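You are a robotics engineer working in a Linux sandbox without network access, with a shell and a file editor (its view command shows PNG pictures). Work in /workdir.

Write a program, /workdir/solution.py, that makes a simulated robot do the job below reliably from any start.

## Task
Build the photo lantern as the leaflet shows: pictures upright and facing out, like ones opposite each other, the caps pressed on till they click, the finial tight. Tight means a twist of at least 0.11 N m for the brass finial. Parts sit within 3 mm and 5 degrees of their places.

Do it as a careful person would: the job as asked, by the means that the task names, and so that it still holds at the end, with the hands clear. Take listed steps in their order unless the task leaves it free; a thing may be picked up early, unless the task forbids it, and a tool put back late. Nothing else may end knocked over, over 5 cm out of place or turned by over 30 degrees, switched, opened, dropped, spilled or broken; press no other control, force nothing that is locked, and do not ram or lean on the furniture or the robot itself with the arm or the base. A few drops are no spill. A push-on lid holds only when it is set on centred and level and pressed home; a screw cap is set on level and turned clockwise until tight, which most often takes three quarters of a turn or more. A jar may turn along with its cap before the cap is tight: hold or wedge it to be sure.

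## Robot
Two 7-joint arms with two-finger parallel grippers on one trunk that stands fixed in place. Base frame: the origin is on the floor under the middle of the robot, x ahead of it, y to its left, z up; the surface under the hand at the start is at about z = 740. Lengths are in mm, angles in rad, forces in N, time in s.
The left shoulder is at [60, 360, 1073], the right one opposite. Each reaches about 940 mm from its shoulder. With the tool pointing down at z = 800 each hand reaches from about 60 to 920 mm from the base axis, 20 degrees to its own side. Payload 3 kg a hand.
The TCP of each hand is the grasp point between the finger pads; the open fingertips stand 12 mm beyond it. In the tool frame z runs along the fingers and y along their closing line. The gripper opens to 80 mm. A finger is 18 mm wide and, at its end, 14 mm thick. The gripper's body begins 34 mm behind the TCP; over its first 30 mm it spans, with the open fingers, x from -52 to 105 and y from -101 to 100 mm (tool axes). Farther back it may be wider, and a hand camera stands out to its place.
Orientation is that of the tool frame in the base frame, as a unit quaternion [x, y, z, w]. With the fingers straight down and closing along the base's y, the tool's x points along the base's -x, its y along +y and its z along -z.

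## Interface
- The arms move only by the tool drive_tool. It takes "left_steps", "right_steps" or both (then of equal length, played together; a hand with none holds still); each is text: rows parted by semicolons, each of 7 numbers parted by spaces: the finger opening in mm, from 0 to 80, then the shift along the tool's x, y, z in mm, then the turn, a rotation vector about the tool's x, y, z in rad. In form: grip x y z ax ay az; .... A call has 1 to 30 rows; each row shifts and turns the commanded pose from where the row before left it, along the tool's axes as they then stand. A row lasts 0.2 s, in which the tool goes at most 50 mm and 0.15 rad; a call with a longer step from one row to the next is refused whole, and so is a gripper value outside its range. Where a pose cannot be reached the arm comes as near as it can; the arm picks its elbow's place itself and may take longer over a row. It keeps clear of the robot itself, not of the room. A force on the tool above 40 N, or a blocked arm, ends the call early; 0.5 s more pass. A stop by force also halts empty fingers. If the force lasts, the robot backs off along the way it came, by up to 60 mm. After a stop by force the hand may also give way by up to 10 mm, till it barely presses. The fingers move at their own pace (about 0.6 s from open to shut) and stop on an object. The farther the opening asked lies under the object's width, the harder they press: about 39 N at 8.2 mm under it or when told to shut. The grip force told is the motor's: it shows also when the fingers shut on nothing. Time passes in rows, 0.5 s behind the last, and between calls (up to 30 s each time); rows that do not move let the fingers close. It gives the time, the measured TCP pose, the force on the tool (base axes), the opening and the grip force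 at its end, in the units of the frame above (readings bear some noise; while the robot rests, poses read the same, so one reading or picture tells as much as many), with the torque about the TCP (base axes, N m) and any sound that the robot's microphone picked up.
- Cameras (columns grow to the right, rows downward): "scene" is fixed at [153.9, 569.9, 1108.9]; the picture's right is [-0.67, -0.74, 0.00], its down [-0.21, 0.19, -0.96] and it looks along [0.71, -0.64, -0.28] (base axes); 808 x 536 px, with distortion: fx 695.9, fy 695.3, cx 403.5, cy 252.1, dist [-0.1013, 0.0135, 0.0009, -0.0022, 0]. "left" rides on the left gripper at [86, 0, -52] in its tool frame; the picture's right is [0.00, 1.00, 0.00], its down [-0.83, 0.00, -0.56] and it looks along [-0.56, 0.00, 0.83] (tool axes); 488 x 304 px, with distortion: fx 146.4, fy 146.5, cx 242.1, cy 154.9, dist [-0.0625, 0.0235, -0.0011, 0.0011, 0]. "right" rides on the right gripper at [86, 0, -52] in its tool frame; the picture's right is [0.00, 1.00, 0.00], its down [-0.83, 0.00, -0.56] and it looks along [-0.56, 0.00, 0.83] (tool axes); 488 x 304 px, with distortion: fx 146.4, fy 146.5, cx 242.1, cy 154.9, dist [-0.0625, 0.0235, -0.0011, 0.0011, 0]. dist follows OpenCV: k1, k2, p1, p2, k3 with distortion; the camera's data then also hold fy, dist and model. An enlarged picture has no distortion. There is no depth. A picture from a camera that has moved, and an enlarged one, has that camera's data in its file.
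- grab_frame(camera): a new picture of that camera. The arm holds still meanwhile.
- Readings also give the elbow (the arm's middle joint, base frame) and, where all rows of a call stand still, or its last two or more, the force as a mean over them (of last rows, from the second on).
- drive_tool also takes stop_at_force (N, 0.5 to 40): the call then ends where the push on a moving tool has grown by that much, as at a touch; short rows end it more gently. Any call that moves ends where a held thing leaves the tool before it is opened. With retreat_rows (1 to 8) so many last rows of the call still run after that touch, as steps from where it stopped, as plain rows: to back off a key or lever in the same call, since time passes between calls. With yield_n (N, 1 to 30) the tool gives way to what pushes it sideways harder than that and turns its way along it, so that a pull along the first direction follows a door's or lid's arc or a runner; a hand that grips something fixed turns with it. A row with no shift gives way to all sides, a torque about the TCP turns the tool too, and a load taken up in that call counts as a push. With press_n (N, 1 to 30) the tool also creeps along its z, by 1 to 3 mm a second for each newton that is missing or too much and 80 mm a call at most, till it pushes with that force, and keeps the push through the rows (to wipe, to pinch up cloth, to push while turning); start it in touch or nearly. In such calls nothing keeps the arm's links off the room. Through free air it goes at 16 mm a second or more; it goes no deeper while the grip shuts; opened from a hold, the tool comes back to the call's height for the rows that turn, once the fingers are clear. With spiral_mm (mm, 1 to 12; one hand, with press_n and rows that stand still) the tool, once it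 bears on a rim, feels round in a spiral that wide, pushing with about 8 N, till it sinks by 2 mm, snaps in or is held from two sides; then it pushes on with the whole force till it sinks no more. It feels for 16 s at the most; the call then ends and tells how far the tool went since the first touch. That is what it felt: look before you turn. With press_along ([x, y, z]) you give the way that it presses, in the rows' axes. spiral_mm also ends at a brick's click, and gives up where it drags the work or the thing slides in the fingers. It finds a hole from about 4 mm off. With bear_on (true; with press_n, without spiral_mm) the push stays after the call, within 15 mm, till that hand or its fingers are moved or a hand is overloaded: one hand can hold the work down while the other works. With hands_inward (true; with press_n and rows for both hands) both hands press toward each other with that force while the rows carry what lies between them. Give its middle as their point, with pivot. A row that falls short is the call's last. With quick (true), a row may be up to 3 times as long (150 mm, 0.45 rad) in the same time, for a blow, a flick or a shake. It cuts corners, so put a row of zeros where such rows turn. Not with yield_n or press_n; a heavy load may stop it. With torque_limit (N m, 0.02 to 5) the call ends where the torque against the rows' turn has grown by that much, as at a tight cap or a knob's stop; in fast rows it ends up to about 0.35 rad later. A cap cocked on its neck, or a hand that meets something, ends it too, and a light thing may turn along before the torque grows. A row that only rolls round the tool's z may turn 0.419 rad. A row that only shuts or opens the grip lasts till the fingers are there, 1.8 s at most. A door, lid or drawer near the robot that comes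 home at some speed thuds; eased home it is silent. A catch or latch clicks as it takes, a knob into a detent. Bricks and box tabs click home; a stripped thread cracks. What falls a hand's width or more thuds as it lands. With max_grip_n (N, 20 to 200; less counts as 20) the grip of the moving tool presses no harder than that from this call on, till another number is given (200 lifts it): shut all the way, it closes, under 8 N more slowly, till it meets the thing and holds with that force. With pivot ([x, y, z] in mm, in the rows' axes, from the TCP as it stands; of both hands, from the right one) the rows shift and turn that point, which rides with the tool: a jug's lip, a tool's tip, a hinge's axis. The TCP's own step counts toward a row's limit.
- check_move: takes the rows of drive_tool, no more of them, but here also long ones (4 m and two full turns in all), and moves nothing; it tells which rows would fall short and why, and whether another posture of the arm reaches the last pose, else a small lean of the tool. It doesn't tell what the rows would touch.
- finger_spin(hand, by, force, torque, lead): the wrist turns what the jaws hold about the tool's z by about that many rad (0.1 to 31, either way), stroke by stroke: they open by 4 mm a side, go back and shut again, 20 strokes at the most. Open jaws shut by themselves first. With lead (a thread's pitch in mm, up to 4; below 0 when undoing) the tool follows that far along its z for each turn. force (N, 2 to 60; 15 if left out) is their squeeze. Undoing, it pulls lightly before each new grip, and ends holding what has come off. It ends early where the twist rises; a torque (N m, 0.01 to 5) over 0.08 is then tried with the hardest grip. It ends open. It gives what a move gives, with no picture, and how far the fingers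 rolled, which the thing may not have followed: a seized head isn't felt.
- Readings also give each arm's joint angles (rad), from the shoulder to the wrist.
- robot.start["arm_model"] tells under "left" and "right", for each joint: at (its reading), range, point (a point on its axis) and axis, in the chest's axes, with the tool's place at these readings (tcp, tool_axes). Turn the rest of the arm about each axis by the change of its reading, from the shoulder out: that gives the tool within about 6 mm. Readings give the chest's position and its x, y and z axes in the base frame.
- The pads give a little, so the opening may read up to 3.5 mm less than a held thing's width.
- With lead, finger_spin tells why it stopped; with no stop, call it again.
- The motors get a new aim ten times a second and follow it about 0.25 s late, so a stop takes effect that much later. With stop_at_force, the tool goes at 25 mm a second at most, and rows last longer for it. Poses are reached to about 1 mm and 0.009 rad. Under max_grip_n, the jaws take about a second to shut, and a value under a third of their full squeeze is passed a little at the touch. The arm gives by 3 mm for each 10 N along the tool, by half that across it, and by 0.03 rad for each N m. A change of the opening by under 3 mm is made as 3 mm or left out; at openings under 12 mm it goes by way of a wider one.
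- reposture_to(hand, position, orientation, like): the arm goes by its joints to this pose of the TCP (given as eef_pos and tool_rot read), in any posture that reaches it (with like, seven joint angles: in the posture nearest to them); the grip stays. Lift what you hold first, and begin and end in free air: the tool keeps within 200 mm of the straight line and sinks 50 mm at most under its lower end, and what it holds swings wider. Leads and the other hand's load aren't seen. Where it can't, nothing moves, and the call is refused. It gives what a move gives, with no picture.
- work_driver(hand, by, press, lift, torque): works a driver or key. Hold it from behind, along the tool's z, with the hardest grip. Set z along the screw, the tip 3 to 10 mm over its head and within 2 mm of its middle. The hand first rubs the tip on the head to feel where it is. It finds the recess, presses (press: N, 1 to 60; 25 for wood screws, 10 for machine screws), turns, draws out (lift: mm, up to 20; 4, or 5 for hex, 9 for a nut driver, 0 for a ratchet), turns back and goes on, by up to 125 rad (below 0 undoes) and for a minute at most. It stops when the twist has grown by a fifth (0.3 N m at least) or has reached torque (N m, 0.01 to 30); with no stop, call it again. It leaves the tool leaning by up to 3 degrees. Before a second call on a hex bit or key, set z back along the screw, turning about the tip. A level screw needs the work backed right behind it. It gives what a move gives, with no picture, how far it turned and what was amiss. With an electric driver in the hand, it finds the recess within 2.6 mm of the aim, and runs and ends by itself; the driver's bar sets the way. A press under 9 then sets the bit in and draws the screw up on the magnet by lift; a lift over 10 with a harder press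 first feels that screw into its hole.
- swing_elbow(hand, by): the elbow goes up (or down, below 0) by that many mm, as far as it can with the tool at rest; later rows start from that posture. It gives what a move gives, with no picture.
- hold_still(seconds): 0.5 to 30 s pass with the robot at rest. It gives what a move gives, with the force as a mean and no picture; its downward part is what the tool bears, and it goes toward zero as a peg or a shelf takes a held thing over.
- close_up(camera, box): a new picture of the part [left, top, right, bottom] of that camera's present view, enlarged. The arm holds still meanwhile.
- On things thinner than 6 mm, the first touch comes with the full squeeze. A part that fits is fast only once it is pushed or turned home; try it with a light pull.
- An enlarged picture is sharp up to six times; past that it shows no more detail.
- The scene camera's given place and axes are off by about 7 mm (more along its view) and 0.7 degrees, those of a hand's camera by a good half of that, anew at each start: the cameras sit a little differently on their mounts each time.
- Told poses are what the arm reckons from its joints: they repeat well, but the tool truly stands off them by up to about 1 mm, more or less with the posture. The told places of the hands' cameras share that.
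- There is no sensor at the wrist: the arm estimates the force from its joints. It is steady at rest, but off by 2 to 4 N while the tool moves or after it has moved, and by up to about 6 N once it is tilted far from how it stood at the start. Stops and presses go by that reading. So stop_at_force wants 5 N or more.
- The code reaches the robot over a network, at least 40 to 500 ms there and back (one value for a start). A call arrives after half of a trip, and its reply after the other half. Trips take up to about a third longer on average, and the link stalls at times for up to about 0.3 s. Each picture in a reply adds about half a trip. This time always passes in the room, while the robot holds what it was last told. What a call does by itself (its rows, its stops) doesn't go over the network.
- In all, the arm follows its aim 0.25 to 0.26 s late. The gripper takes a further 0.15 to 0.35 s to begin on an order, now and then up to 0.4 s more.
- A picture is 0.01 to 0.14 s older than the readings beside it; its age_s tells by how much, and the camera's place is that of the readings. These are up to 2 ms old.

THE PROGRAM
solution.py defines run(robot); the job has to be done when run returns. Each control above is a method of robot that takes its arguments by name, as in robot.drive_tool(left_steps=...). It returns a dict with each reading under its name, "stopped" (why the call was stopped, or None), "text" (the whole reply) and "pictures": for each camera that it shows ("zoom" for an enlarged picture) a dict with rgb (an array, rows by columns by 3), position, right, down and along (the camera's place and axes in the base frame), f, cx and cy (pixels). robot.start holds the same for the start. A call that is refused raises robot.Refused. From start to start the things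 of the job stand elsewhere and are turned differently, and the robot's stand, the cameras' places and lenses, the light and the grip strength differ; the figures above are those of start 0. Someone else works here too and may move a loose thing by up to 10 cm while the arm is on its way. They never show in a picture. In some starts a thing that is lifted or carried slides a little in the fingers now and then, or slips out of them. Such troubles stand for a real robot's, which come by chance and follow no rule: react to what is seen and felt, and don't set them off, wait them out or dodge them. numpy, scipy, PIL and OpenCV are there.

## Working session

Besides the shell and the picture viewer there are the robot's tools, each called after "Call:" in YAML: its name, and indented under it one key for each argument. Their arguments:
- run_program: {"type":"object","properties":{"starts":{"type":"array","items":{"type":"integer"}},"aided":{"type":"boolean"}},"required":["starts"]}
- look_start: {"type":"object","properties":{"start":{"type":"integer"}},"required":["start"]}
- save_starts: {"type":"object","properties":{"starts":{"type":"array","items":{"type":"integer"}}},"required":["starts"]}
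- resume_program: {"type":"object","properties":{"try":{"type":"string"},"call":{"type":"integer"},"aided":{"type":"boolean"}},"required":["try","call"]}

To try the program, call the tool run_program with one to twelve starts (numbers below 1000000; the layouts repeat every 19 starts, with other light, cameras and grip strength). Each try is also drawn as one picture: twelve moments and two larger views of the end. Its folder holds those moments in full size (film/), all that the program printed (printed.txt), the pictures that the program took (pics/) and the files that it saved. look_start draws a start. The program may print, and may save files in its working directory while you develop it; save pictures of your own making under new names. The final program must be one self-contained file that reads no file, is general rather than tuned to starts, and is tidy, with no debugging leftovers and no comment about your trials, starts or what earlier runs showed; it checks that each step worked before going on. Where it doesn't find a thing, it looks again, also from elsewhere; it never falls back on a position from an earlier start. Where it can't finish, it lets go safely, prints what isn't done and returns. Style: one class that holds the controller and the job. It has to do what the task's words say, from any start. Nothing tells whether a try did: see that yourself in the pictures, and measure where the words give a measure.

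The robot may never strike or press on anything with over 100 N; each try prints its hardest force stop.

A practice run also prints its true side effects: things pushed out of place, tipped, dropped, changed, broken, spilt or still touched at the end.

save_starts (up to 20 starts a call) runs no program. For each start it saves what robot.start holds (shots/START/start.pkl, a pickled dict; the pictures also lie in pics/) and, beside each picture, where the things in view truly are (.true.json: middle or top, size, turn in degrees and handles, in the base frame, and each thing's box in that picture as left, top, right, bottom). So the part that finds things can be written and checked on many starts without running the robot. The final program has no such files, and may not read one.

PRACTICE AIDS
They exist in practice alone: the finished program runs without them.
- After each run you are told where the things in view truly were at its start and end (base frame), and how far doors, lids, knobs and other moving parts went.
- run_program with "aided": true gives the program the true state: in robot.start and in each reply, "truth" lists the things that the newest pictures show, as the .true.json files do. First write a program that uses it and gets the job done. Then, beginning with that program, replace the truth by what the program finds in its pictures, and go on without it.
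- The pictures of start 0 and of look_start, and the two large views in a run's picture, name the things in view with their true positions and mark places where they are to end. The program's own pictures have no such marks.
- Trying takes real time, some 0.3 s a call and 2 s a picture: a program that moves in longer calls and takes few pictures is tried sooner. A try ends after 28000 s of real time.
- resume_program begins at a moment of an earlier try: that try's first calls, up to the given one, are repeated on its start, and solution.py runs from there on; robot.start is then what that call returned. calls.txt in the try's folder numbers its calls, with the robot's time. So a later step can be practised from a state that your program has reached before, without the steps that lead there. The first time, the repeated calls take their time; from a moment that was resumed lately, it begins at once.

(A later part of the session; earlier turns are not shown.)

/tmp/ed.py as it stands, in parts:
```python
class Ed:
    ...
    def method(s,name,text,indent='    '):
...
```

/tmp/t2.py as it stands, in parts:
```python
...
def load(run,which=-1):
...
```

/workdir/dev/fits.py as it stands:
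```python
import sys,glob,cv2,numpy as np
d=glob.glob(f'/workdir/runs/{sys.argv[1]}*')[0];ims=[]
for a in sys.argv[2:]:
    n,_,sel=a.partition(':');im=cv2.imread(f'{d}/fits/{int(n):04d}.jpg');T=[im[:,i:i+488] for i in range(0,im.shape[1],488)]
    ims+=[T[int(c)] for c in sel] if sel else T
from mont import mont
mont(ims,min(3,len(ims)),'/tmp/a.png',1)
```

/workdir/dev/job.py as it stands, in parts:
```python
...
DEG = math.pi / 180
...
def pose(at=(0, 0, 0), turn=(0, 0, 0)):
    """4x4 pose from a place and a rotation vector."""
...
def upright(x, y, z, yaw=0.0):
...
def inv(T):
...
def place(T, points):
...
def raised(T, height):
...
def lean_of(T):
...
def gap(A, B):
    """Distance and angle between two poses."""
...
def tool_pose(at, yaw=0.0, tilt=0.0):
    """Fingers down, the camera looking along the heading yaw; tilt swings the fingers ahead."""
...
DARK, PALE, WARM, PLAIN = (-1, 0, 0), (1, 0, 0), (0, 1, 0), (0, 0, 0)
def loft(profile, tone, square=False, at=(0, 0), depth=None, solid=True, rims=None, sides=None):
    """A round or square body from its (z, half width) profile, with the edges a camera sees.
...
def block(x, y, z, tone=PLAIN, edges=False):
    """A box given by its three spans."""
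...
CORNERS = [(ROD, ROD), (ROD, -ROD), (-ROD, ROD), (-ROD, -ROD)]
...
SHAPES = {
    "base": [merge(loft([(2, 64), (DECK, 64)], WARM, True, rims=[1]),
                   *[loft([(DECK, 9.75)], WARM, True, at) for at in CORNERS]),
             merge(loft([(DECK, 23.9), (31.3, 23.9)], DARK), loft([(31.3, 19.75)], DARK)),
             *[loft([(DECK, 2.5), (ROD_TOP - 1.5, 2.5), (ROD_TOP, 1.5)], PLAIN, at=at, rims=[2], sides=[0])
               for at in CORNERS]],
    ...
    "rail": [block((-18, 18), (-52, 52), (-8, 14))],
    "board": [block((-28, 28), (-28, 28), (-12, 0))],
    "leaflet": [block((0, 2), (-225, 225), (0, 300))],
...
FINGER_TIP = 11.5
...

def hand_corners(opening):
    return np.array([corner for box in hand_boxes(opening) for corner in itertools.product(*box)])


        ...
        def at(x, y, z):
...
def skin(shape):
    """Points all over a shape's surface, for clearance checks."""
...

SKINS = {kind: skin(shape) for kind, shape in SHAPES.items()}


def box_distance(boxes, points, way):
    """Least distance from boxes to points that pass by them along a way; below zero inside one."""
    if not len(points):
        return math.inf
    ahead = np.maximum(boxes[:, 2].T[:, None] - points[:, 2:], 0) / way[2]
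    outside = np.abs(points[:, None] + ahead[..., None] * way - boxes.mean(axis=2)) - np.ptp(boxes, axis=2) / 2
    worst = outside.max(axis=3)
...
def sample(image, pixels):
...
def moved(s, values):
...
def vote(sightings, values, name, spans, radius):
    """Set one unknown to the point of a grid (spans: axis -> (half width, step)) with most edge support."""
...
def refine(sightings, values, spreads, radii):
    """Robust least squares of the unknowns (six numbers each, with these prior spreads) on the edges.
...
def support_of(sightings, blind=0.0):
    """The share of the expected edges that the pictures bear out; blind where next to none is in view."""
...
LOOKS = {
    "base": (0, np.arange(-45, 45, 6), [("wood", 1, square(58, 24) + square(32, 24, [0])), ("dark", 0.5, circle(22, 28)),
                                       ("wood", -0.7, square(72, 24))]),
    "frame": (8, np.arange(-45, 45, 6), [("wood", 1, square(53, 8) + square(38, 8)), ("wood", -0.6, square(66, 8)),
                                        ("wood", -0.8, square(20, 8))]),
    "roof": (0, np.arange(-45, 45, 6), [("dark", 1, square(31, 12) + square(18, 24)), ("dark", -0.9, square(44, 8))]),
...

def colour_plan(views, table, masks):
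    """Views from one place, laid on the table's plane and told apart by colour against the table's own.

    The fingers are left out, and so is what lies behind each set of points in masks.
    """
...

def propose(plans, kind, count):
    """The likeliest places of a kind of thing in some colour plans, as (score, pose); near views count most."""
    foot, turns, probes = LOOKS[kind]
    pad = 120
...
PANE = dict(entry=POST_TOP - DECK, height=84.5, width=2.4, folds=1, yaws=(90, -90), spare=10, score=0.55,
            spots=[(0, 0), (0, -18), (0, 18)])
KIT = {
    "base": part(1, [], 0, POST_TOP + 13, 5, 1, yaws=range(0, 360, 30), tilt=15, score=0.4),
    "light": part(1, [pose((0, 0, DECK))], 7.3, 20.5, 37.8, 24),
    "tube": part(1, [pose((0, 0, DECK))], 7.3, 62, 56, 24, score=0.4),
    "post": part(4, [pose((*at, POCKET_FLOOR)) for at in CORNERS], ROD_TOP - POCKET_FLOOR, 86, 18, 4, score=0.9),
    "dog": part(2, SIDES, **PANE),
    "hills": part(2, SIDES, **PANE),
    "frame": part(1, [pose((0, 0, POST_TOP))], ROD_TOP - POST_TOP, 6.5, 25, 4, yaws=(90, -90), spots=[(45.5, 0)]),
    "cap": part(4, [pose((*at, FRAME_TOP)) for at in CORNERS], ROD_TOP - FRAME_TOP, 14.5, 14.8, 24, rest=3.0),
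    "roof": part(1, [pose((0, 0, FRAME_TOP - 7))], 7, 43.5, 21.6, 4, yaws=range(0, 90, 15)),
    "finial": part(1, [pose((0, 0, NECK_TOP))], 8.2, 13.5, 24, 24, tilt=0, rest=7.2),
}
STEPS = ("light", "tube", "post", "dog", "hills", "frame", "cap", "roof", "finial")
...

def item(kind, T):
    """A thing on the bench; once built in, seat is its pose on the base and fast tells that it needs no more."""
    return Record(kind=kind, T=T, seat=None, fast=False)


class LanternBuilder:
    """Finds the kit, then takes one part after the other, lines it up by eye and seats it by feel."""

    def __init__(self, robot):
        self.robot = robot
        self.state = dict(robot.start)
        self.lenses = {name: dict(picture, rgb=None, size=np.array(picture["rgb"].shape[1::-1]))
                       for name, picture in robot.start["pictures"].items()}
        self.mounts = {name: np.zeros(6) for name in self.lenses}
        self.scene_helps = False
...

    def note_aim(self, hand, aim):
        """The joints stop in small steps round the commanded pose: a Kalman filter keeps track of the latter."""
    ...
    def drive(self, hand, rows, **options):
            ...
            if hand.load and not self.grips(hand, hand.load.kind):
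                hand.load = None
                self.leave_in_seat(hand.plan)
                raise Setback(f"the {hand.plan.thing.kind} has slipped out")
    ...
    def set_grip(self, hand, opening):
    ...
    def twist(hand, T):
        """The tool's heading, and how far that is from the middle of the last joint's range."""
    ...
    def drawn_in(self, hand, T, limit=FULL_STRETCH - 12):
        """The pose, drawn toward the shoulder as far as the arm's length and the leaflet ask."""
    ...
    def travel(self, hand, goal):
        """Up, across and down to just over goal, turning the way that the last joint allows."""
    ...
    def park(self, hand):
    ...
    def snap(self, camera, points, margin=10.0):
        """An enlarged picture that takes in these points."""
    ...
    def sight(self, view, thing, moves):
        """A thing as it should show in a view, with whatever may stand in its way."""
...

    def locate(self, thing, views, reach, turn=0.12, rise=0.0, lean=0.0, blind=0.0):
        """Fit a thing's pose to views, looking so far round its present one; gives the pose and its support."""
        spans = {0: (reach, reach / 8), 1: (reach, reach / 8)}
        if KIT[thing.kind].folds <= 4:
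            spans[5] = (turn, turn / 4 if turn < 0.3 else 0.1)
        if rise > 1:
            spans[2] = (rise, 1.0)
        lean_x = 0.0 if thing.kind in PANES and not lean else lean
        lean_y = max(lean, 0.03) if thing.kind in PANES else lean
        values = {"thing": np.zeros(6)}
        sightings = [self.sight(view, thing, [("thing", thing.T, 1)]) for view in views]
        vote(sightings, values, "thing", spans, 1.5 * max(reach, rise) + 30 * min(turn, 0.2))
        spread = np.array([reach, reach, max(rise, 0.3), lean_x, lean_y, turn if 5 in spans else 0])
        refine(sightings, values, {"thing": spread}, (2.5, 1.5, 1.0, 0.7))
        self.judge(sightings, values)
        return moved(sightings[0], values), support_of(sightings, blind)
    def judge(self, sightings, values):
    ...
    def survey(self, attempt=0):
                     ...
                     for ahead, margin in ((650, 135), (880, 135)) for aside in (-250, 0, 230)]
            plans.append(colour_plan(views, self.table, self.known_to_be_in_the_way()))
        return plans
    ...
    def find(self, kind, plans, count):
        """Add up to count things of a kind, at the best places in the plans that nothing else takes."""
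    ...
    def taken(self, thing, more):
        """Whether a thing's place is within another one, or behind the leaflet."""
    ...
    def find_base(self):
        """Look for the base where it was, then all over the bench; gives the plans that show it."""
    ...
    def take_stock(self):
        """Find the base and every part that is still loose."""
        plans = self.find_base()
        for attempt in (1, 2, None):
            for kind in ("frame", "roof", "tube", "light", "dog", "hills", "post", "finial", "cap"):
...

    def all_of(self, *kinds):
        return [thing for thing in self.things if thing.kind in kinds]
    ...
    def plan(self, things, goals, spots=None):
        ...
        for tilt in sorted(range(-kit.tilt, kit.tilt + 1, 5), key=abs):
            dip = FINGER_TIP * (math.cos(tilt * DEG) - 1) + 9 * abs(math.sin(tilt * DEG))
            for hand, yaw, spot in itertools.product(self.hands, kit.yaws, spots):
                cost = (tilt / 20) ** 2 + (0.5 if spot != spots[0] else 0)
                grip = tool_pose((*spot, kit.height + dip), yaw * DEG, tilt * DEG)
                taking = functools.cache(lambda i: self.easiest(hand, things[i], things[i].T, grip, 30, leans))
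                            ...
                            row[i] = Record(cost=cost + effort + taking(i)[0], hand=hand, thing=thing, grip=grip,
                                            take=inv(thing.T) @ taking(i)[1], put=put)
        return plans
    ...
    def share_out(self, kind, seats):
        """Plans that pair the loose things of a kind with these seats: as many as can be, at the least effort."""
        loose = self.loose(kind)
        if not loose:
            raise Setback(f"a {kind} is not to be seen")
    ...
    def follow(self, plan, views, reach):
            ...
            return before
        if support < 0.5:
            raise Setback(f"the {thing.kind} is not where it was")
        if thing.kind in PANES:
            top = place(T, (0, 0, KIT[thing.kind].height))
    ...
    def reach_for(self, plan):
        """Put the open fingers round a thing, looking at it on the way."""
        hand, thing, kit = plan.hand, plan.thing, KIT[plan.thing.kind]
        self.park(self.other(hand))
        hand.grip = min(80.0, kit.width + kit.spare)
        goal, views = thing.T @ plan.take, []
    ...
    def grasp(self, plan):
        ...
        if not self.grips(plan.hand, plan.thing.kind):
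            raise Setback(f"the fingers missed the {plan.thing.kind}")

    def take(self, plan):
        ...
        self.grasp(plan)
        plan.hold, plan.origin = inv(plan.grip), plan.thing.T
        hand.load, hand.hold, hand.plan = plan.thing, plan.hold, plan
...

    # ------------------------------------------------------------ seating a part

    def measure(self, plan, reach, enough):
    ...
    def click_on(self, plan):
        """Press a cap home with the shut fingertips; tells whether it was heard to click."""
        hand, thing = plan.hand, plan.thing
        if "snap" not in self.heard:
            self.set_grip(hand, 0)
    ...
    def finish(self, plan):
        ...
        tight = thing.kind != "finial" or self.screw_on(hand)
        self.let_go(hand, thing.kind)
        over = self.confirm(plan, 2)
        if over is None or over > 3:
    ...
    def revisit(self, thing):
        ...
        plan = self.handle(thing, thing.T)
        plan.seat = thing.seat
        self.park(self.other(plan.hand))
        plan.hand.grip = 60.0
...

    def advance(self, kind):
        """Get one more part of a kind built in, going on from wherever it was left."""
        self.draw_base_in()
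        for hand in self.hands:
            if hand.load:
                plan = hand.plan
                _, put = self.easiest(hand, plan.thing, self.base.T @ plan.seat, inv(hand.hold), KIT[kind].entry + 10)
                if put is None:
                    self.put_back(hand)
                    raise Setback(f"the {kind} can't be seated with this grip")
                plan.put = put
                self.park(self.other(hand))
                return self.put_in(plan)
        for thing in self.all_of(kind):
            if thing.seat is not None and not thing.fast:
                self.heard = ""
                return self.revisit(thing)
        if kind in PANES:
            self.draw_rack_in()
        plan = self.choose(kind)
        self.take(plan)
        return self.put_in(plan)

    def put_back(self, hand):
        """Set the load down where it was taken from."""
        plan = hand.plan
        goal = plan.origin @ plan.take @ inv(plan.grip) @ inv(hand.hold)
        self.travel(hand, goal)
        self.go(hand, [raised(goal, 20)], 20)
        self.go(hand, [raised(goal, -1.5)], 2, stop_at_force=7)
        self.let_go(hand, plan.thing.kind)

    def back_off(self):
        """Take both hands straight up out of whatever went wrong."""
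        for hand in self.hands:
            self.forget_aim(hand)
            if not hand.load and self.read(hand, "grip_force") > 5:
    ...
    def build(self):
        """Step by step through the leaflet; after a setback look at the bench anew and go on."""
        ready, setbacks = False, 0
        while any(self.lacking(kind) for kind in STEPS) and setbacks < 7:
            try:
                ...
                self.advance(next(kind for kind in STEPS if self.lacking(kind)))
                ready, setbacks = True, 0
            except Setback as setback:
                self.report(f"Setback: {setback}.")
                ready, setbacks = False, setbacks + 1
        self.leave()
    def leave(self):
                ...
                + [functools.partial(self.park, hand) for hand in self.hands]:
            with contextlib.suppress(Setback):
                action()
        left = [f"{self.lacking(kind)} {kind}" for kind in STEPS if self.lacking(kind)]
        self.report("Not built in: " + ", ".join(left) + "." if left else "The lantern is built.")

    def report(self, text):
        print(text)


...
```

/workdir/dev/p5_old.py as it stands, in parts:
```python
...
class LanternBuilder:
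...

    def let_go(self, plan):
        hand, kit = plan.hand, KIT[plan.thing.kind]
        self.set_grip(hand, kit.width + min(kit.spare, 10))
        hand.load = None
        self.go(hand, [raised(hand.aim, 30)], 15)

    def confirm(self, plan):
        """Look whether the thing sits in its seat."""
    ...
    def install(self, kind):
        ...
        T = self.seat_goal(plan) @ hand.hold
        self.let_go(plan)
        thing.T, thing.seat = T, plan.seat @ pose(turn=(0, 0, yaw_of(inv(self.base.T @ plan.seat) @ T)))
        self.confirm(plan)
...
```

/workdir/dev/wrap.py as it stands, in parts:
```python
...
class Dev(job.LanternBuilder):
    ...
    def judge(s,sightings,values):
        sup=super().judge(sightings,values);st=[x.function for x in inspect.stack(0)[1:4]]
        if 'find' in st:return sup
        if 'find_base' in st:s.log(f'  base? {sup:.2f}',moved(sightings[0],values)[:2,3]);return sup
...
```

View /tmp/a.png

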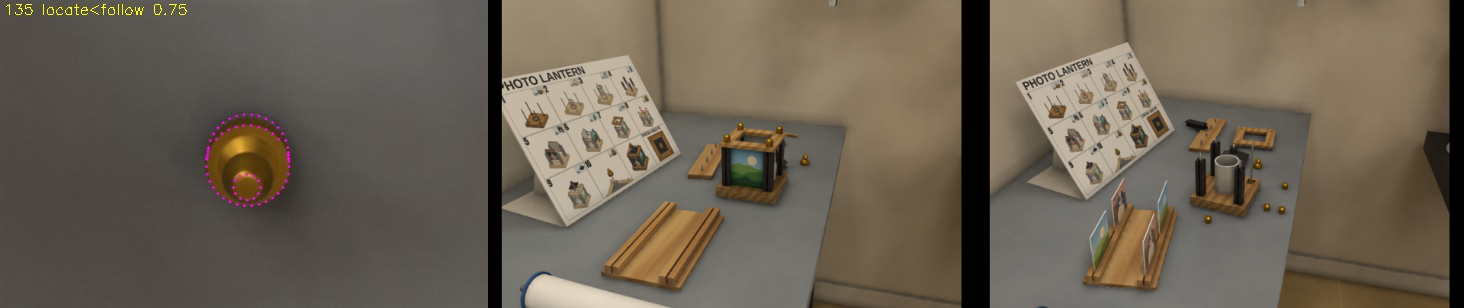

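```bash
cd /workdir/dev; cp p5_job.py p5_old.py; sed -i "s#glob.glob(f'/workdir/runs/{sys.argv\[1\]}\*')\[0\]#sorted(glob.glob(f'/workdir/runs/{sys.argv[1]}*'))[0]#" fits.py; sed -i "s#glob.glob(f'/workdir/runs/{\(run\|resume\)}\*/#glob.glob(f'/workdir/runs/{\1}/#g" wrap.py sv.py /tmp/t2.py; cat > /tmp/e1.py <<'E'
import sys;sys.path.insert(0,'/tmp')
from ed import Ed
with Ed('p5_job.py') as e:
    e("""        if abs(swivel) > 0.3 and lift > 0.3:
            self.call("swing_elbow", hand=hand.name, by=100)
""","""        if abs(swivel) > 0.3 and lift > 0.3 and self.stretch(hand, hand.aim) < FULL_STRETCH - 10:
            self.call("swing_elbow", hand=hand.name, by=100)
            self.drive(hand, [STILL] * 2)
""")
    e("""                self.leave_in_seat(hand.plan)
""","""                if hand.plan.seat is not None and self.off_seat(hand.plan, hand.plan.thing.T)[0] < 40:
                    self.leave_in_seat(hand.plan)
""")
    e("""support_of(of_base)) < 0.5:""","""support_of(of_base)) < (0.5 if reach > 3 else 0.25):""")
    e.method('screw_on','''
    def screw_on(self, hand):
        """Spin the finial down till the twist rises, and once more to be sure; tells whether it is tight."""
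        tight = False
        for _ in range(8):
            reply = self.call("finger_spin", hand=hand.name, by=1.0 if tight else 20, lead=1.0, force=18, torque=0.18)
            self.forget_aim(hand)
            was_tight, tight = tight, "torque asked for" in str(reply["stopped"])
            if was_tight and tight:
                return True
        return False
''')
    e("""hand=hand, thing=thing, grip=grip,
""","""hand=hand, thing=thing, grip=grip, seat=None,
""")
    e("min(plan.cost, 1e3)","min(plan.cost, OUT_OF_REACH)")
    e("""FULL_STRETCH, EASY_STRETCH = 712.0, 700.0
""","""FULL_STRETCH = 712.0
AWKWARD, OUT_OF_REACH = 12.0, 1000.0
""")
    e.method('choose','''
    def allot(self, kind):
        """The least effort to build in what is loose of a kind, with the plans for that."""
        options = []
        for n, seats in enumerate(self.free_seats(kind)):
            plans = self.share_out(kind, seats)
            later = []
            if kind == "dog" and len(seats) == 2 and self.loose("hills"):
                later = self.share_out("hills", SIDES[1 - n::2])
            options.append((sum(plan.cost for plan in plans + later) + 6 * n, plans + later))
        return min(options, key=lambda option: option[0])

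    def choose(self, kind):
        """The plan for the next thing of a kind, once all are within reach: the far seats come first."""
        effort, plans = self.allot(kind)
        if max(plan.cost for plan in plans) > AWKWARD and self.draw_in(kind, effort):
            effort, plans = self.allot(kind)
        plans = [plan for plan in plans if plan.cost < OUT_OF_REACH and plan.thing.kind == kind]
        if not plans:
            raise Setback(f"no grip reaches the {kind}")
        return max(plans, key=lambda plan: (self.base.T @ plan.seat)[0, 3])
''')
    e.method('way_in','''
    def free_shifts(self, movers, distance):
        """The shifts of this length toward the robot that some things can make without meeting others."""
        def footprint(things):
            points = np.vstack([place(thing.T, SKINS[thing.kind]) for thing in things])
            return points[points[:, 2] < self.table + 30, :2]

        own = footprint(movers)
        others = KDTree(footprint([thing for thing in self.lying_about() if all(thing is not m for m in movers)]))
        room = min(6.0, others.query(own)[0].min() - 0.5)
        shifts = [distance * np.array([math.cos(a), math.sin(a), 0]) for a in np.arange(120, 241, 30) * DEG]
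        return [shift for shift in shifts
                if all(others.query(own + s * shift[:2])[0].min() >= room for s in np.linspace(0.1, 1, 10))]

    def effort_if(self, kind, movers, shift):
        """The effort for a kind of part if some things stood shifted."""
        poses = [thing.T for thing in movers]
        for thing in movers:
            thing.T = pose(shift) @ thing.T
        effort = self.allot(kind)[0]
        for thing, T in zip(movers, poses):
            thing.T = T
        return effort
''')
    e.method('drag','''
    def drag(self, thing, shift):
        """Pull a thing along the bench: the base by a rod, a holder by a part that stands in it."""
        rod = [max(CORNERS, key=lambda at: thing.T[:3, :2] @ at @ shift)]
        plan = self.handle(thing, pose(shift) @ thing.T, rod if thing is self.base else None)
        self.grasp(plan)
        self.go(plan.hand, [pose(shift) @ plan.hand.aim], 4, stop_at_force=25)
        self.let_go(plan.hand, thing.kind)
        self.shift_thing(thing, pose(shift) @ thing.T)
''')
    e.method('draw_base_in','''
    def draw_in(self, kind, effort):
        """Pull a kind's holder or else the base a little nearer, if that eases the reach; tells whether it did."""
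        groups = {}
        for holder, kinds in HOLDERS.items():
            if kind in kinds and holder not in self.drawn:
                groups[holder] = sorted(self.loose(*kinds), key=lambda thing: thing.T[0, 3]) + self.all_of(holder)
        if effort > OUT_OF_REACH - 1 and all(thing.seat is None for thing in self.all_of("frame")):
            groups["base"] = [self.base] + [thing for thing in self.things if thing.seat is not None]
        best = (effort - 4, None, None)
        for distance in (22, 40, 70, 105):
            for name, movers in groups.items():
                if distance <= 40 or name == "base" and best[0] > OUT_OF_REACH - 9:
                    for shift in self.free_shifts(movers, distance):
                        cost = self.effort_if(kind, movers, shift) + 0.1 * distance + 3 * (name == "base")
                        best = min(best, (cost, name, shift), key=lambda option: option[0])
        _, name, shift = best
        if name:
            self.drag(groups[name][0], shift)
            self.drawn.add(name)
            self.take_stock()
        return bool(name)
''')
    e.method('draw_rack_in','')
    e("self.rack_drawn = False","self.drawn = set()")
    e("""        self.draw_base_in()
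""","")
    e("""        if kind in PANES:
            self.draw_rack_in()
""","""        if kind == "frame" and self.loose("finial") and self.allot("finial")[0] >= OUT_OF_REACH:
            self.draw_in("finial", OUT_OF_REACH)
""")
    e("""PANES = ("dog", "hills")
""","""PANES = ("dog", "hills")
HOLDERS = {"rail": PANES, "board": ("post",)}
""")
    e("""(("rail", PANES), ("board", ("post",)))""","HOLDERS.items()")
with Ed('wrap.py') as e:
    e("""    def way_in(s,*a):
        r=super().way_in(*a);s.log('WAY',r,a[1](np.zeros(3)));return r""","""    def drag(s,t,shift):
        s.log('WAY',t.kind,shift);return super().drag(t,shift)""")
E
python3 /tmp/e1.py; python3 build.py; cat > /tmp/t3.py <<'E'
import sys;sys.path.insert(0,'/tmp')
from t2 import *
import re
for run in sys.argv[1:]:
  L=open(f'/workdir/runs/{run}/log.txt').read()
  for kind in('post','dog'):
    m=re.search(rf'==== {kind} call (\d+)',L)
    if not m:continue
    b=job.LanternBuilder.__new__(job.LanternBuilder);vars(b).update(pickle.load(open(f'/workdir/runs/{run}/state{m[1]}.pkl','rb')));b.drawn=set()
    t0=time.time();e,P=b.allot(kind);s=f'{run} {kind} {[round(p.cost) for p in P]}'
    if max(p.cost for p in P)>AWKWARD:
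        def drag(t,shift):
            global s
            kinds=[k for k in HOLDERS.values() if t.kind in k]
            mv=b.loose(*kinds[0])+b.all_of('rail' if t.kind in PANES else 'board') if kinds else [b.base]+[x for x in b.things if x.seat is not None]
            for x in mv:x.T=pose(shift)@x.T
            s+=f' drag {t.kind} {shift.round()} -> {[round(p.cost) for p in b.allot(kind)[1]]}'
        b.drag=drag;b.take_stock=lambda:0
        b.draw_in(kind,e)
    print(s,f'{time.time()-t0:.0f}s',flush=True)
E
(python3 /tmp/t3.py 026_start102 026_start117 026_start15 026_start104 026_start1 026_start105 025_start103 025_start106 & python3 /tmp/t3.py  026_start111 026_start116 026_start109 026_start113 026_start114 025_start101 025_start107 025_start108 025_start112; wait)
```

```text
026_start102 post [12, 5, 4, 3] 1s
026_start111 post [8, 4, 5, 5] 1s
026_start111 dog [6, 10, 6, 9] 11s
026_start116 post [5, 5, 4, 3] 0s
026_start116 dog [9, 7, 7, 6] 11s
026_start109 post [10, 6, 7, 6] 1s
026_start109 dog [5, 7, 6, 6] 9s
026_start113 post [10, 8, 6, 7] 1s
026_start113 dog [6, 6, 6, 6] 7s
026_start114 post [9, 6, 6, 5] 1s
026_start114 dog [6, 10, 6, 6] 10s
025_start101 post [6, 4, 5, 5] 1s
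025_start101 dog [6, 7, 5, 6] 8s
025_start107 post [7, 6, 4, 4] 1s
025_start107 dog [5, 8, 6, 6] 6s
025_start108 post [7, 5, 5, 5] 1s
025_start108 dog [6, 7, 6, 6] 8s
025_start112 post [7, 4, 4, 4] 1s
026_start102 dog [5, 1000, 6, 7] drag base [-35.  20.   0.] -> [6, 7, 6, 7] 131s
026_start117 post [1000, 6, 4, 8] drag post [-35. -20.   0.] -> [8, 4, 4, 5] 18s
026_start15 post [8, 6, 4, 4] 1s
026_start15 dog [19, 10, 6, 18] drag hills [-40.   0.   0.] -> [10, 10, 6, 10] 153s
026_start104 post [5, 5, 5, 5] 1s
026_start104 dog [8, 7, 6, 7] 10s
026_start1 post [9, 6, 7, 6] 1s
026_start1 dog [6, 7, 6, 6] 7s
026_start105 post [4, 5, 3, 5] 1s
026_start105 dog [6, 7, 6, 6] 8s
025_start103 post [8, 11, 7, 6] 1s
025_start103 dog [6, 7, 7, 5] 8s
025_start106 post [6, 3, 4, 5] 1s
025_start106 dog [9, 8, 8, 6] 15s
```

```bash
cd /workdir/dev; cat > /tmp/e1.py <<'E'
import sys;sys.path.insert(0,'/tmp')
from ed import Ed
with Ed('p2_shapes.py') as e:
    e("""    "board": [block((-28, 28), (-28, 28), (-12, 0))],""","""    "board": [block((-28, 28), (-28, 28), (-12, 0)), loft([(0, 2.5), (20, 2.5)], PLAIN)],""")
    e("""SKINS = {kind: skin(shape) for kind, shape in SHAPES.items()}
""","""SKINS = {kind: skin(shape) for kind, shape in SHAPES.items()}
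MIDDLES = {kind: (points.min(axis=0) + points.max(axis=0)) / 2 for kind, points in SKINS.items()}


def resting(kind, lean):
    \"\"\"The pose of a thing that rests at this lean, with its middle over the origin.\"\"\"
    T = pose(turn=(0, lean * DEG, 0))
    return pose((*-place(T, MIDDLES[kind])[:2], -place(T, SKINS[kind])[:, 2].min())) @ T
""")
with Ed('p4_find.py') as e:
    e("""

def colour_plan(""","""
# For what may have fallen: its colour, and the leans at which it comes to rest on the bare table.
RESTS = {"light": ("pale", (0, 90, 138)), "tube": ("pale", (0, 90)), "post": ("dark", (0, 90)), "frame": ("wood", (0,)),
         "cap": ("brass", (0, 90, 180)), "roof": ("dark", (0, 126)), "finial": ("brass", (0, 90, 117))}


def fallen_look(kind, lean):
    \"\"\"The like of a LOOKS entry for a thing that rests on the table at this lean.\"\"\"
    if not lean:
        return 0, *LOOKS[kind][1:]
    colour, points = RESTS[kind][0], place(resting(kind, lean), SKINS[kind])
    low, high, middle = points.min(axis=0) - 10, points.max(axis=0) + 10, points.mean(axis=0)
    inside = middle + 0.75 * (points[::len(points) // 30] - middle)
    outside = [(x, y, middle[2]) for x in (low[0], 0, high[0]) for y in (low[1], 0, high[1]) if x or y]
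    return 0, np.arange(0, 360, 15), [(colour, 1, inside), (colour, -0.7, outside), ("wood", -0.5 * (colour == "brass"), outside)]


def colour_plan(""")
    e("def propose(plans, kind, count):","def propose(plans, kind, count, look=None):")
    e("foot, turns, probes = LOOKS[kind]","foot, turns, probes = look or LOOKS[kind]")
with Ed('p5_job.py') as e:
    e.method('part','''
def part(count, seats, entry, height, width, folds, yaws=(0,), spots=((0, 0, 0),), spare=14, tilt=50, score=0.6,
         rest=2.3, waist=None, topple=5):
    """A kind of part.

    entry, rest: how far over its seat it first meets the lantern, and at most comes to rest.
    height, spots, yaws, tilt: where and how it is held; waist: where when it has fallen over.
    folds: into how many like turns it falls. topple: from what lean it drops back on its foot.
    """
    return Record(**locals())
''',indent='')
    e("spots=[(0, 0), (0, -18), (0, 18)]","spots=[(0, 0, 0), (0, -18, 0), (0, 18, 0)]")
    e("7.3, 20.5, 37.8, 24)","7.3, 20.5, 37.8, 24, waist=13, topple=55)")
    e("7.3, 62, 56, 24, score=0.4)","7.3, 62, 56, 24, score=0.4, waist=55, topple=10)")
    e("86, 18, 4, score=0.9)","86, 18, 4, score=0.9,\n                 waist=72, topple=3)")
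    e("spots=[(45.5, 0)])","\n                  spots=[(45.5, 0, 0), (45.5, 0, 6.5)])")
    e("14.8, 24, rest=3.0)","14.8, 24, rest=3.0,\n                waist=9, topple=15)")
    e("yaws=range(0, 90, 15))","yaws=range(0, 90, 15), waist=41,\n                 topple=50)")
    e("tilt=0, rest=7.2)","tilt=0, rest=7.2, waist=8, topple=38)")
    e.method('item','''
def item(kind, T):
    """A thing on the bench. Once built in, seat is its pose on the base and fast tells that it needs no more;
    a doubtful one needs a close look."""
    return Record(kind=kind, T=T, seat=None, fast=False, doubtful=False)


def middle_of(thing):
    return place(thing.T, MIDDLES[thing.kind])


def has_fallen(thing):
    return lean_of(thing.T) > 25 * DEG
''',indent='')
    e("""                hand.load = None
                if hand.plan.seat""","""                hand.load, hand.plan.thing.doubtful = None, True
                if hand.plan.seat""")
    e.method('locate','''
    def locate(self, thing, views, reach, turn=0.12, rise=0.0, lean=0.0, blind=0.0):
        """Fit a thing's pose to views, looking so far round its present one; gives the pose and its support."""
        spans = {0: (reach, reach / 8), 1: (reach, reach / 8)}
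        if KIT[thing.kind].folds <= 4 or has_fallen(thing):
            spans[5] = (turn, turn / 4)
        frame = pose(middle_of(thing)) if has_fallen(thing) else thing.T
        values = {"thing": np.zeros(6)}
        sightings = [self.sight(view, thing, [("thing", frame, 1)]) for view in views]
        vote(sightings, values, "thing", spans, 1.5 * reach + 30 * turn)
        spread = [reach, reach, max(rise, 0.3), lean, 0.03 if thing.kind in PANES else lean, turn if 5 in spans else 0]
        refine(sightings, values, {"thing": np.array(spread)}, (6, 4) * (lean > 0) + (2.5, 1.5, 1.0, 0.7))
        self.judge(sightings, values)
        return moved(sightings[0], values), support_of(sightings, blind)
''')
    e.method('survey','''
    def survey(self, attempt=0, masked=None):
        """Colour plans of the bench, from both sides, by the hands that are free.

        The masked things are left out of them: by default the lantern's parts and the hands' loads.
        """
        free = [hand for hand in self.hands if not hand.load]
        masked = masked or [thing for thing in self.things
                            if thing.seat is not None or any(thing is hand.load for hand in self.hands)]
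        x, y = ((620, 190), (660, 260), (570, 130))[attempt % 3]
        plans = []
        for side in (1, -1):
            hand = max(free, key=lambda hand: hand.side * side)
            self.park(self.other(hand))
            hand.grip = 80.0
            across = side * y if hand.side == side else side * 40
            self.travel(hand, tool_pose((x, across, self.table + 290), tilt=12 * DEG))
            views = [self.snap(hand.name, [(ahead, across + aside, self.table + 20)], margin)
                     for ahead, margin in ((650, 135), (880, 135)) for aside in (-250, 0, 230)]
            plans.append(colour_plan(views, self.table, [place(thing.T, SKINS[thing.kind]) for thing in masked]))
        return plans
''')
    e.method('known_to_be_in_the_way','')
    e("""        plans = self.find_base()
        for attempt in (1, 2, None):""","""        known = [thing for thing in self.loose(*STEPS) if not thing.doubtful]
        first = not self.all_of(*STEPS)
        plans = self.find_base()
        for attempt in (1, 2, None) if first else (None,):""")
    e("""        for holder, kinds in HOLDERS.items():
            standing = self.loose(*kinds)
""","""        for thing in self.loose(*RESTS):
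            thing.doubtful = not first and not any(
                other.kind == thing.kind and np.linalg.norm(other.T[:3, 3] - thing.T[:3, 3]) < 6 for other in known)
        for holder, kinds in HOLDERS.items():
            standing = [thing for thing in self.loose(*kinds) if abs(thing.T[2, 3] - self.table) > 4]
""")
    e("""    def all_of(self""","""    def examine(self, kind, at):
        \"\"\"Look at a place closely from three sides, and note the thing of this kind that lies there, if any.\"\"\"
        hand = min(self.hands, key=lambda hand: math.dist(at[:2], hand.shoulder[:2]))
        self.park(self.other(hand))
        hand.grip, views = 80.0, []
        for yaw in math.atan2(*(at - hand.shoulder)[1::-1]) + hand.side * np.array([50, -20, -90]) * DEG:
            spot = place(upright(*at[:2], self.table, yaw), (-30, 0, 160))
            self.travel(hand, self.drawn_in(hand, tool_pose(spot, yaw)))
            views.append(self.snap(hand.name, (*at[:2], self.table + 20), np.ptp(SKINS[kind], axis=0).max() / 2 + 22))
        thing = self.make_out(kind, at, views)
        if thing and not self.taken(thing, []):
            self.things.append(thing)

    def make_out(self, kind, at, views):
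        \"\"\"Try the ways that a thing lies on the table, then on a holder, then propped up; None if none fits.\"\"\"
        leans, best = RESTS[kind][1], (None, 0.55)
        for floor, leans in ((0, leans), (12, leans), (0, (12, 25, 45, 65, 78))):
            for lean in leans:
                for yaw in range(0, 360 if lean % 180 else 90 if KIT[kind].folds <= 4 else 1, 22):
                    thing = item(kind, upright(*at[:2], self.table + floor, yaw * DEG) @ resting(kind, lean))
                    thing.T, _ = self.locate(thing, views, 16, 0.2, rise=2, lean=0.1)
                    best = max(best, (thing, self.locate(thing, views, 2, 0.05, 2, 0.05)[1]), key=lambda fit: fit[1])
            if best[1] > 0.75:
                break
        return best[0]

    def seek(self, kind):
        \"\"\"Look closely at a kind's doubtful things, and search the bench for its missing ones.\"\"\"
        doubtful = [thing for thing in self.loose(kind) if thing.doubtful]
        self.things = [thing for thing in self.things if all(thing is not other for other in doubtful)]
        for thing in doubtful:
            self.examine(kind, middle_of(thing))
        tried = []
        for attempt in range(3):
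            if not self.missing(kind):
                return
            plans = self.survey(attempt, [thing for thing in self.things if thing.kind not in HOLDERS])
            if kind in PANES:
                self.find(kind, plans, self.missing(kind))
                continue
            places = [found for lean in RESTS[kind][1] for found in propose(plans, kind, 3, fallen_look(kind, lean))]
            for _, T in sorted(places, key=lambda found: -found[0]):
                fresh = all(math.dist(T[:2, 3], at) > 20 for at in tried)
                if self.missing(kind) and fresh and len(tried) < 2 * attempt + 2:
                    tried.append(T[:2, 3])
                    self.examine(kind, T[:3, 3])

    def all_of(self""")
    e.method('easiest','''
    def easiest_of(self, hand, ways, opening, things, rise):
        """The least awkward of some (cost, tool pose) that keeps clear of things, as (effort, tool pose)."""
        best = (math.inf, None)
        for cost, tool in sorted(((cost + self.strain(hand, tool, rise), tool) for cost, tool in ways),
                                 key=lambda way: way[0]):
            if cost >= best[0]:
                break
            room = self.clearance(tool, opening, things)
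            cost += max(9 - room, 0) ** 2 / 16 if room > 1 else math.inf
            if cost < best[0]:
                best = (cost, tool)
        return best

    def easiest(self, hand, thing, T, grip, rise, leans=(0,)):
        """The least awkward of the like ways to put the tool to a thing at T."""
        kit = KIT[thing.kind]
        things = [other for other in self.things
                  if other is not thing and not (thing is self.base and other.seat is not None)]
        ways = [(abs(lean) * 0.6, T @ pose(turn=(0, 0, 2 * math.pi * k / kit.folds)) @ grip @ pose(turn=(lean * DEG, 0, 0)))
                for lean, k in itertools.product(leans, range(kit.folds))]
        return self.easiest_of(hand, ways, kit.width + kit.spare, things, rise)
''')
    e("""            dip = FINGER_TIP * (math.cos(tilt * DEG) - 1) + 9 * abs(math.sin(tilt * DEG))
""","")
    e("grip = tool_pose((*spot, kit.height + dip), yaw * DEG, tilt * DEG)","grip = raised(tool_pose(spot, yaw * DEG, tilt * DEG), kit.height + finger_depth(tilt) - FINGER_TIP)")
    e("take=inv(thing.T) @ taking(i)[1], put=put)","take=inv(thing.T) @ taking(i)[1], put=put, origin=thing.T,\n                                            opening=kit.width + kit.spare)")
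    e("hand.grip = min(80.0, kit.width + kit.spare)","hand.grip = plan.opening")
    e("hand, thing, kit = plan.hand, plan.thing, KIT[plan.thing.kind]\n        self.park(self.other(hand))","hand, thing = plan.hand, plan.thing\n        self.park(self.other(hand))")
    e("""        if support < 0.5:
            raise Setback(f"the {thing.kind} is not where it was")""","""        if support < 0.5:
            thing.doubtful = True
            raise Setback(f"the {thing.kind} is not where it was")""")
    e("""            raise Setback(f"the fingers missed""","""            plan.thing.doubtful = True
            raise Setback(f"the fingers missed""")
    e("plan.hold, plan.origin = inv(plan.grip), plan.thing.T","plan.hold = inv(plan.grip)")
    e.method('let_go','''
    def let_go(self, plan):
        hand = plan.hand
        hand.load = None
        self.set_grip(hand, plan.opening if plan.seat is None else KIT[plan.thing.kind].width + 10)
        self.go(hand, [raised(hand.aim, 30)], 15)
''')
    e("self.let_go(plan.hand, thing.kind)","self.let_go(plan)")
    e("        self.let_go(hand, thing.kind)\n","        self.let_go(plan)\n")
    e("rod = [max(CORNERS, key=lambda at: thing.T[:3, :2] @ at @ shift)]","rod = [(*max(CORNERS, key=lambda at: thing.T[:3, :2] @ at @ shift), 0)]")
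    e("def draw_in(self, kind, effort):","def draw_in(self, kind, effort, plans):")
    e("""                groups[holder] = sorted(self.loose(*kinds), key=lambda thing: thing.T[0, 3]) + self.all_of(holder)
""","""                hardest = max(self.loose(*kinds), key=lambda thing: math.dist(thing.T[:3, 3], shoulder))
                groups[holder] = sorted(self.loose(*kinds), key=lambda thing: gap(thing.T, hardest.T)[0] or math.inf)
                groups[holder] += self.all_of(holder)
""")
    e("""        groups = {}
""","""        groups = {}
        shoulder = min((hand.shoulder for hand in self.hands), key=lambda at: math.dist(at, self.loose(kind)[0].T[:3, 3]))
""")
    e("def draw_in(self, kind, effort, plans):","def draw_in(self, kind, effort):")
    e.method('put_back','')
    e("""    # ------------------------------------------------------------ seating a part
""","""    # ------------------------------------------------------------ setting up what has fallen over

    def free_spot(self, hand, thing):
        \"\"\"A place on the table, handy for this arm, with most room round it.\"\"\"
        spots = np.array([(x, y * hand.side) for x in range(620, 721, 20) for y in range(-40, 341, 20)], float)
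        room = np.full(len(spots), 110.0)
        for other in self.things:
            if other is not thing:
                points = place(other.T, SKINS[other.kind])
                spare = 0 if points[:, 2].max() > self.table + 40 else 35
                room = np.minimum(room, KDTree(points[:, :2]).query(spots)[0] + spare)
        return spots[np.argmax(room - 0.03 * np.linalg.norm(spots - (660, 220 * hand.side), axis=1))]

    def plan_setting_up(self, thing):
        \"\"\"A plan that takes a fallen thing across its axis, turns it toward upright and sets it on a free spot.

        Where the wrist can't turn it far enough, it is laid on its side, so that it lies handier.
        \"\"\"
        kit, best = KIT[thing.kind], Record(cost=math.inf)
        opening = min(80.0, np.ptp(SKINS[thing.kind][:, 1]) + kit.spare)
        others = [other for other in self.things if other is not thing]
        ends = [thing.T]
        if thing.kind in ("post", "tube"):
            ends.append(thing.T @ pose(2 * MIDDLES[thing.kind], (math.pi, 0, 0)))
        tilts = range(-60, 61, 5)
        for hand, T in itertools.product(self.hands, ends):
            spot, lean = self.free_spot(hand, thing), lean_of(T) / DEG
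            headings = [math.atan2(T[1, 2], T[0, 2])] if lean < 170 else np.arange(0, 180, 30) * DEG

            def level(at, yaw, tilt):
                return tool_pose((*at[:2], max(at[2], self.table + finger_depth(tilt) + 1.5)), yaw, tilt * DEG)

            for heading, side, tilt in itertools.product(headings, (1, -1), tilts):
                take = level(place(T, (0, 0, kit.waist)), heading + math.pi * (side < 0), tilt)
                effort = self.easiest_of(hand, [((tilt / 40) ** 2, take)], opening, self.things, 30)[0]
                for last in tilts:
                    left = abs(lean - side * (last - tilt))
                    cost = effort + (last / 40) ** 2 + (left / 4 if left <= kit.topple else 25 + abs(left - 90) / 2)
                    if cost + 1.5 >= best.cost:
                        continue
                    under = place(tool_pose((0, 0, 0), 0, last * DEG) @ inv(take) @ T, SKINS[thing.kind])[:, 2].min()
                    ways = [(cost, level((*spot, self.table - under), yaw * DEG, last)) for yaw in range(0, 360, 30)]
                    cost, put = self.easiest_of(hand, ways, opening, others, 30)
                    if cost < best.cost:
                        grip = inv(thing.T) @ take
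                        best = Record(cost=cost, hand=hand, thing=thing, grip=grip, take=grip, seat=None,
                                      origin=put @ inv(grip), opening=opening)
        if best.cost == math.inf:
            raise Setback(f"no grip reaches the fallen {thing.kind}")
        return best

    def set_down(self, plan):
        \"\"\"Set the load down at the plan's origin, by touch.\"\"\"
        hand = plan.hand
        goal = plan.origin @ plan.take @ inv(plan.grip) @ inv(hand.hold)
        self.travel(hand, goal)
        self.go(hand, [raised(goal, 14)], 20)
        self.go(hand, [raised(goal, -1.5)], 2, stop_at_force=7)
        plan.thing.doubtful = True
        self.let_go(plan)

    # ------------------------------------------------------------ seating a part
""")
    e.method('advance','''
    def advance(self, kind):
        """Get one more part of a kind built in, going on from wherever it was left."""
        for hand in self.hands:
            if hand.load:
                return self.carry_on(hand.plan)
        for thing in self.all_of(kind):
            if thing.seat is not None and not thing.fast:
                return self.revisit(thing)
        self.seek(kind)
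        for _ in range(4):
            fallen = [thing for thing in self.loose(kind) if has_fallen(thing) and KIT[kind].waist]
            if fallen:
                plan = self.plan_setting_up(fallen[0])
                self.take(plan)
                self.set_down(plan)
                self.seek(kind)
        if kind == "frame" and self.loose("finial") and self.allot("finial")[0] >= OUT_OF_REACH:
            self.draw_in("finial", OUT_OF_REACH)
        plan = self.choose(kind)
        self.take(plan)
        return self.put_in(plan)

    def carry_on(self, plan):
        """Seat a part that is still in the hand, or set it down if the grip no longer suits."""
        hand, thing = plan.hand, plan.thing
        self.park(self.other(hand))
        put = None
        if plan.seat is not None:
            _, put = self.easiest(hand, thing, self.base.T @ plan.seat, inv(hand.hold), KIT[thing.kind].entry + 10)
        if put is None:
            self.set_down(plan)
            raise Setback(f"the {thing.kind} had to be set down")
        plan.put = put
        self.put_in(plan)
''')
    e("""        plan.seat = thing.seat
""","""        plan.seat, self.heard = thing.seat, ""
""")
    e("""        for action in [self.back_off] + [functools.partial(self.put_back, hand) for hand in self.hands if hand.load] \\
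                + [functools.partial(self.park, hand) for hand in self.hands]:
            with contextlib.suppress(Setback):
                action()
""","""        with contextlib.suppress(Setback):
            self.back_off()
        for hand in self.hands:
            with contextlib.suppress(Setback):
                if hand.load:
                    self.set_down(hand.plan)
                self.park(hand)
""")
    e("""        ready, setbacks = False, 0
        while any(self.lacking(kind) for kind in STEPS) and setbacks < 7:""","""        ready, setbacks = False, []
        while any(map(self.lacking, STEPS)) and len(setbacks) < 12 and max(map(setbacks.count, setbacks), default=0) < 5:""")
    e("ready, setbacks = True, 0","ready, setbacks = True, []")
    e("ready, setbacks = False, setbacks + 1","ready, setbacks = False, setbacks + [str(setback)]")
    e("""        loose = self.loose(kind)
        if not loose:""","""        loose = self.loose(kind)
        if not loose:""")
with Ed('p2_shapes.py') as e:
    e("""def hand_corners(""","""def finger_depth(tilt):
    \"\"\"How far the fingers reach below the TCP at a tilt in degrees.\"\"\"
    return FINGER_TIP * math.cos(tilt * DEG) + 9 * abs(math.sin(tilt * DEG))


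def hand_corners(""")
with Ed('wrap.py') as e:
    e("if 'find' in st:return sup","if 'find' in st or 'pin_down' in st or 'make_out' in st:return sup")
    e("""    def note_aim(""","""    def make_out(s,kind,at,views):
        t0=time.time();pickle.dump((kind,at,views,s.things,s.table),open(f'look{s.robot.n}.pkl','wb'));t=super().make_out(kind,at,views)
        if t:T,sup=s.locate(t,views,1,.02)
        s.log('MADE OUT',kind,'at',at,'call',s.robot.n,t and f'{middle_of(t)} lean {lean_of(t.T)/DEG:.0f} head {math.atan2(t.T[1,2],t.T[0,2])/DEG:.0f} sup {sup:.2f} fit{s.nfit}',f'{time.time()-t0:.0f}s');return t
    def plan_setting_up(s,thing):
        t0=time.time();p=super().plan_setting_up(thing);h=p.hand;T=thing.T@p.take;P=p.origin@p.take;tl=lambda T:f'yaw {s.twist(h,T)[0]/DEG:.0f} tilt {math.asin(-T[2,0])/DEG:.0f} at {T[:3,3]} str {s.stretch(h,T):.0f}'
        s.log(f'SETUP {thing.kind} {h.name} cost {p.cost:.1f} {tl(T)} > {tl(P)} lean {lean_of(p.origin)/DEG:.0f} ({time.time()-t0:.0f}s)');return p
    def note_aim(""")
E
python3 /tmp/e1.py && python3 build.py; cat > /tmp/drop.py <<'E'
import random
def main(b):
    seed=int(os.getcwd().split('start')[-1]) if 'start' in os.getcwd() else int(abs(b.state['left_eef_pos'][0])*10)
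    rnd=random.Random(seed);b.get_ready()
    for kind in rnd.sample(['light','tube','post','post','frame','cap','cap','roof','finial'],5):
        try:
            b.log('==== drop',kind,b.robot.n)
            b.seek(kind)
            thing=rnd.choice(b.loose(kind));plan=b.handle(thing,thing.T);b.take(plan);h=plan.hand
            b.go(h,[pose((rnd.uniform(0,15),0,rnd.uniform(60,110)))@h.aim@pose(turn=(rnd.uniform(-.3,.3),rnd.uniform(-.4,.4),0))])
            h.load=None;thing.doubtful=True;b.set_grip(h,80);b.back_off();b.take_stock();b.seek(kind)
            for _ in range(4):
                fallen=[t for t in b.loose(kind) if has_fallen(t) and KIT[kind].waist]
                if fallen:
                    d={k:v for k,v in vars(b).items() if k!='robot'};d['state']={k:v for k,v in b.state.items() if k!='pictures'};pickle.dump(d,open(f'state{b.robot.n}.pkl','wb'))
                    plan=b.plan_setting_up(fallen[0]);b.take(plan);b.set_down(plan);b.seek(kind)
            b.log('RESULT',kind,'missing',b.missing(kind),[(middle_of(t).round(),round(lean_of(t.T)/DEG)) for t in b.loose(kind)])
        except job.Setback as e:
            b.log('RESULT',kind,'SETBACK',e)
            try:
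                b.back_off()
                for h in b.hands:
                    if h.load:b.set_down(h.plan)
                b.take_stock()
            except job.Setback as e:b.log('RESULT again',e);return
E
python3 build.py "None,0,'/tmp/drop.py'"; python3 -m pyflakes job.py 2>/dev/null | head
```

```text
(no output)
```

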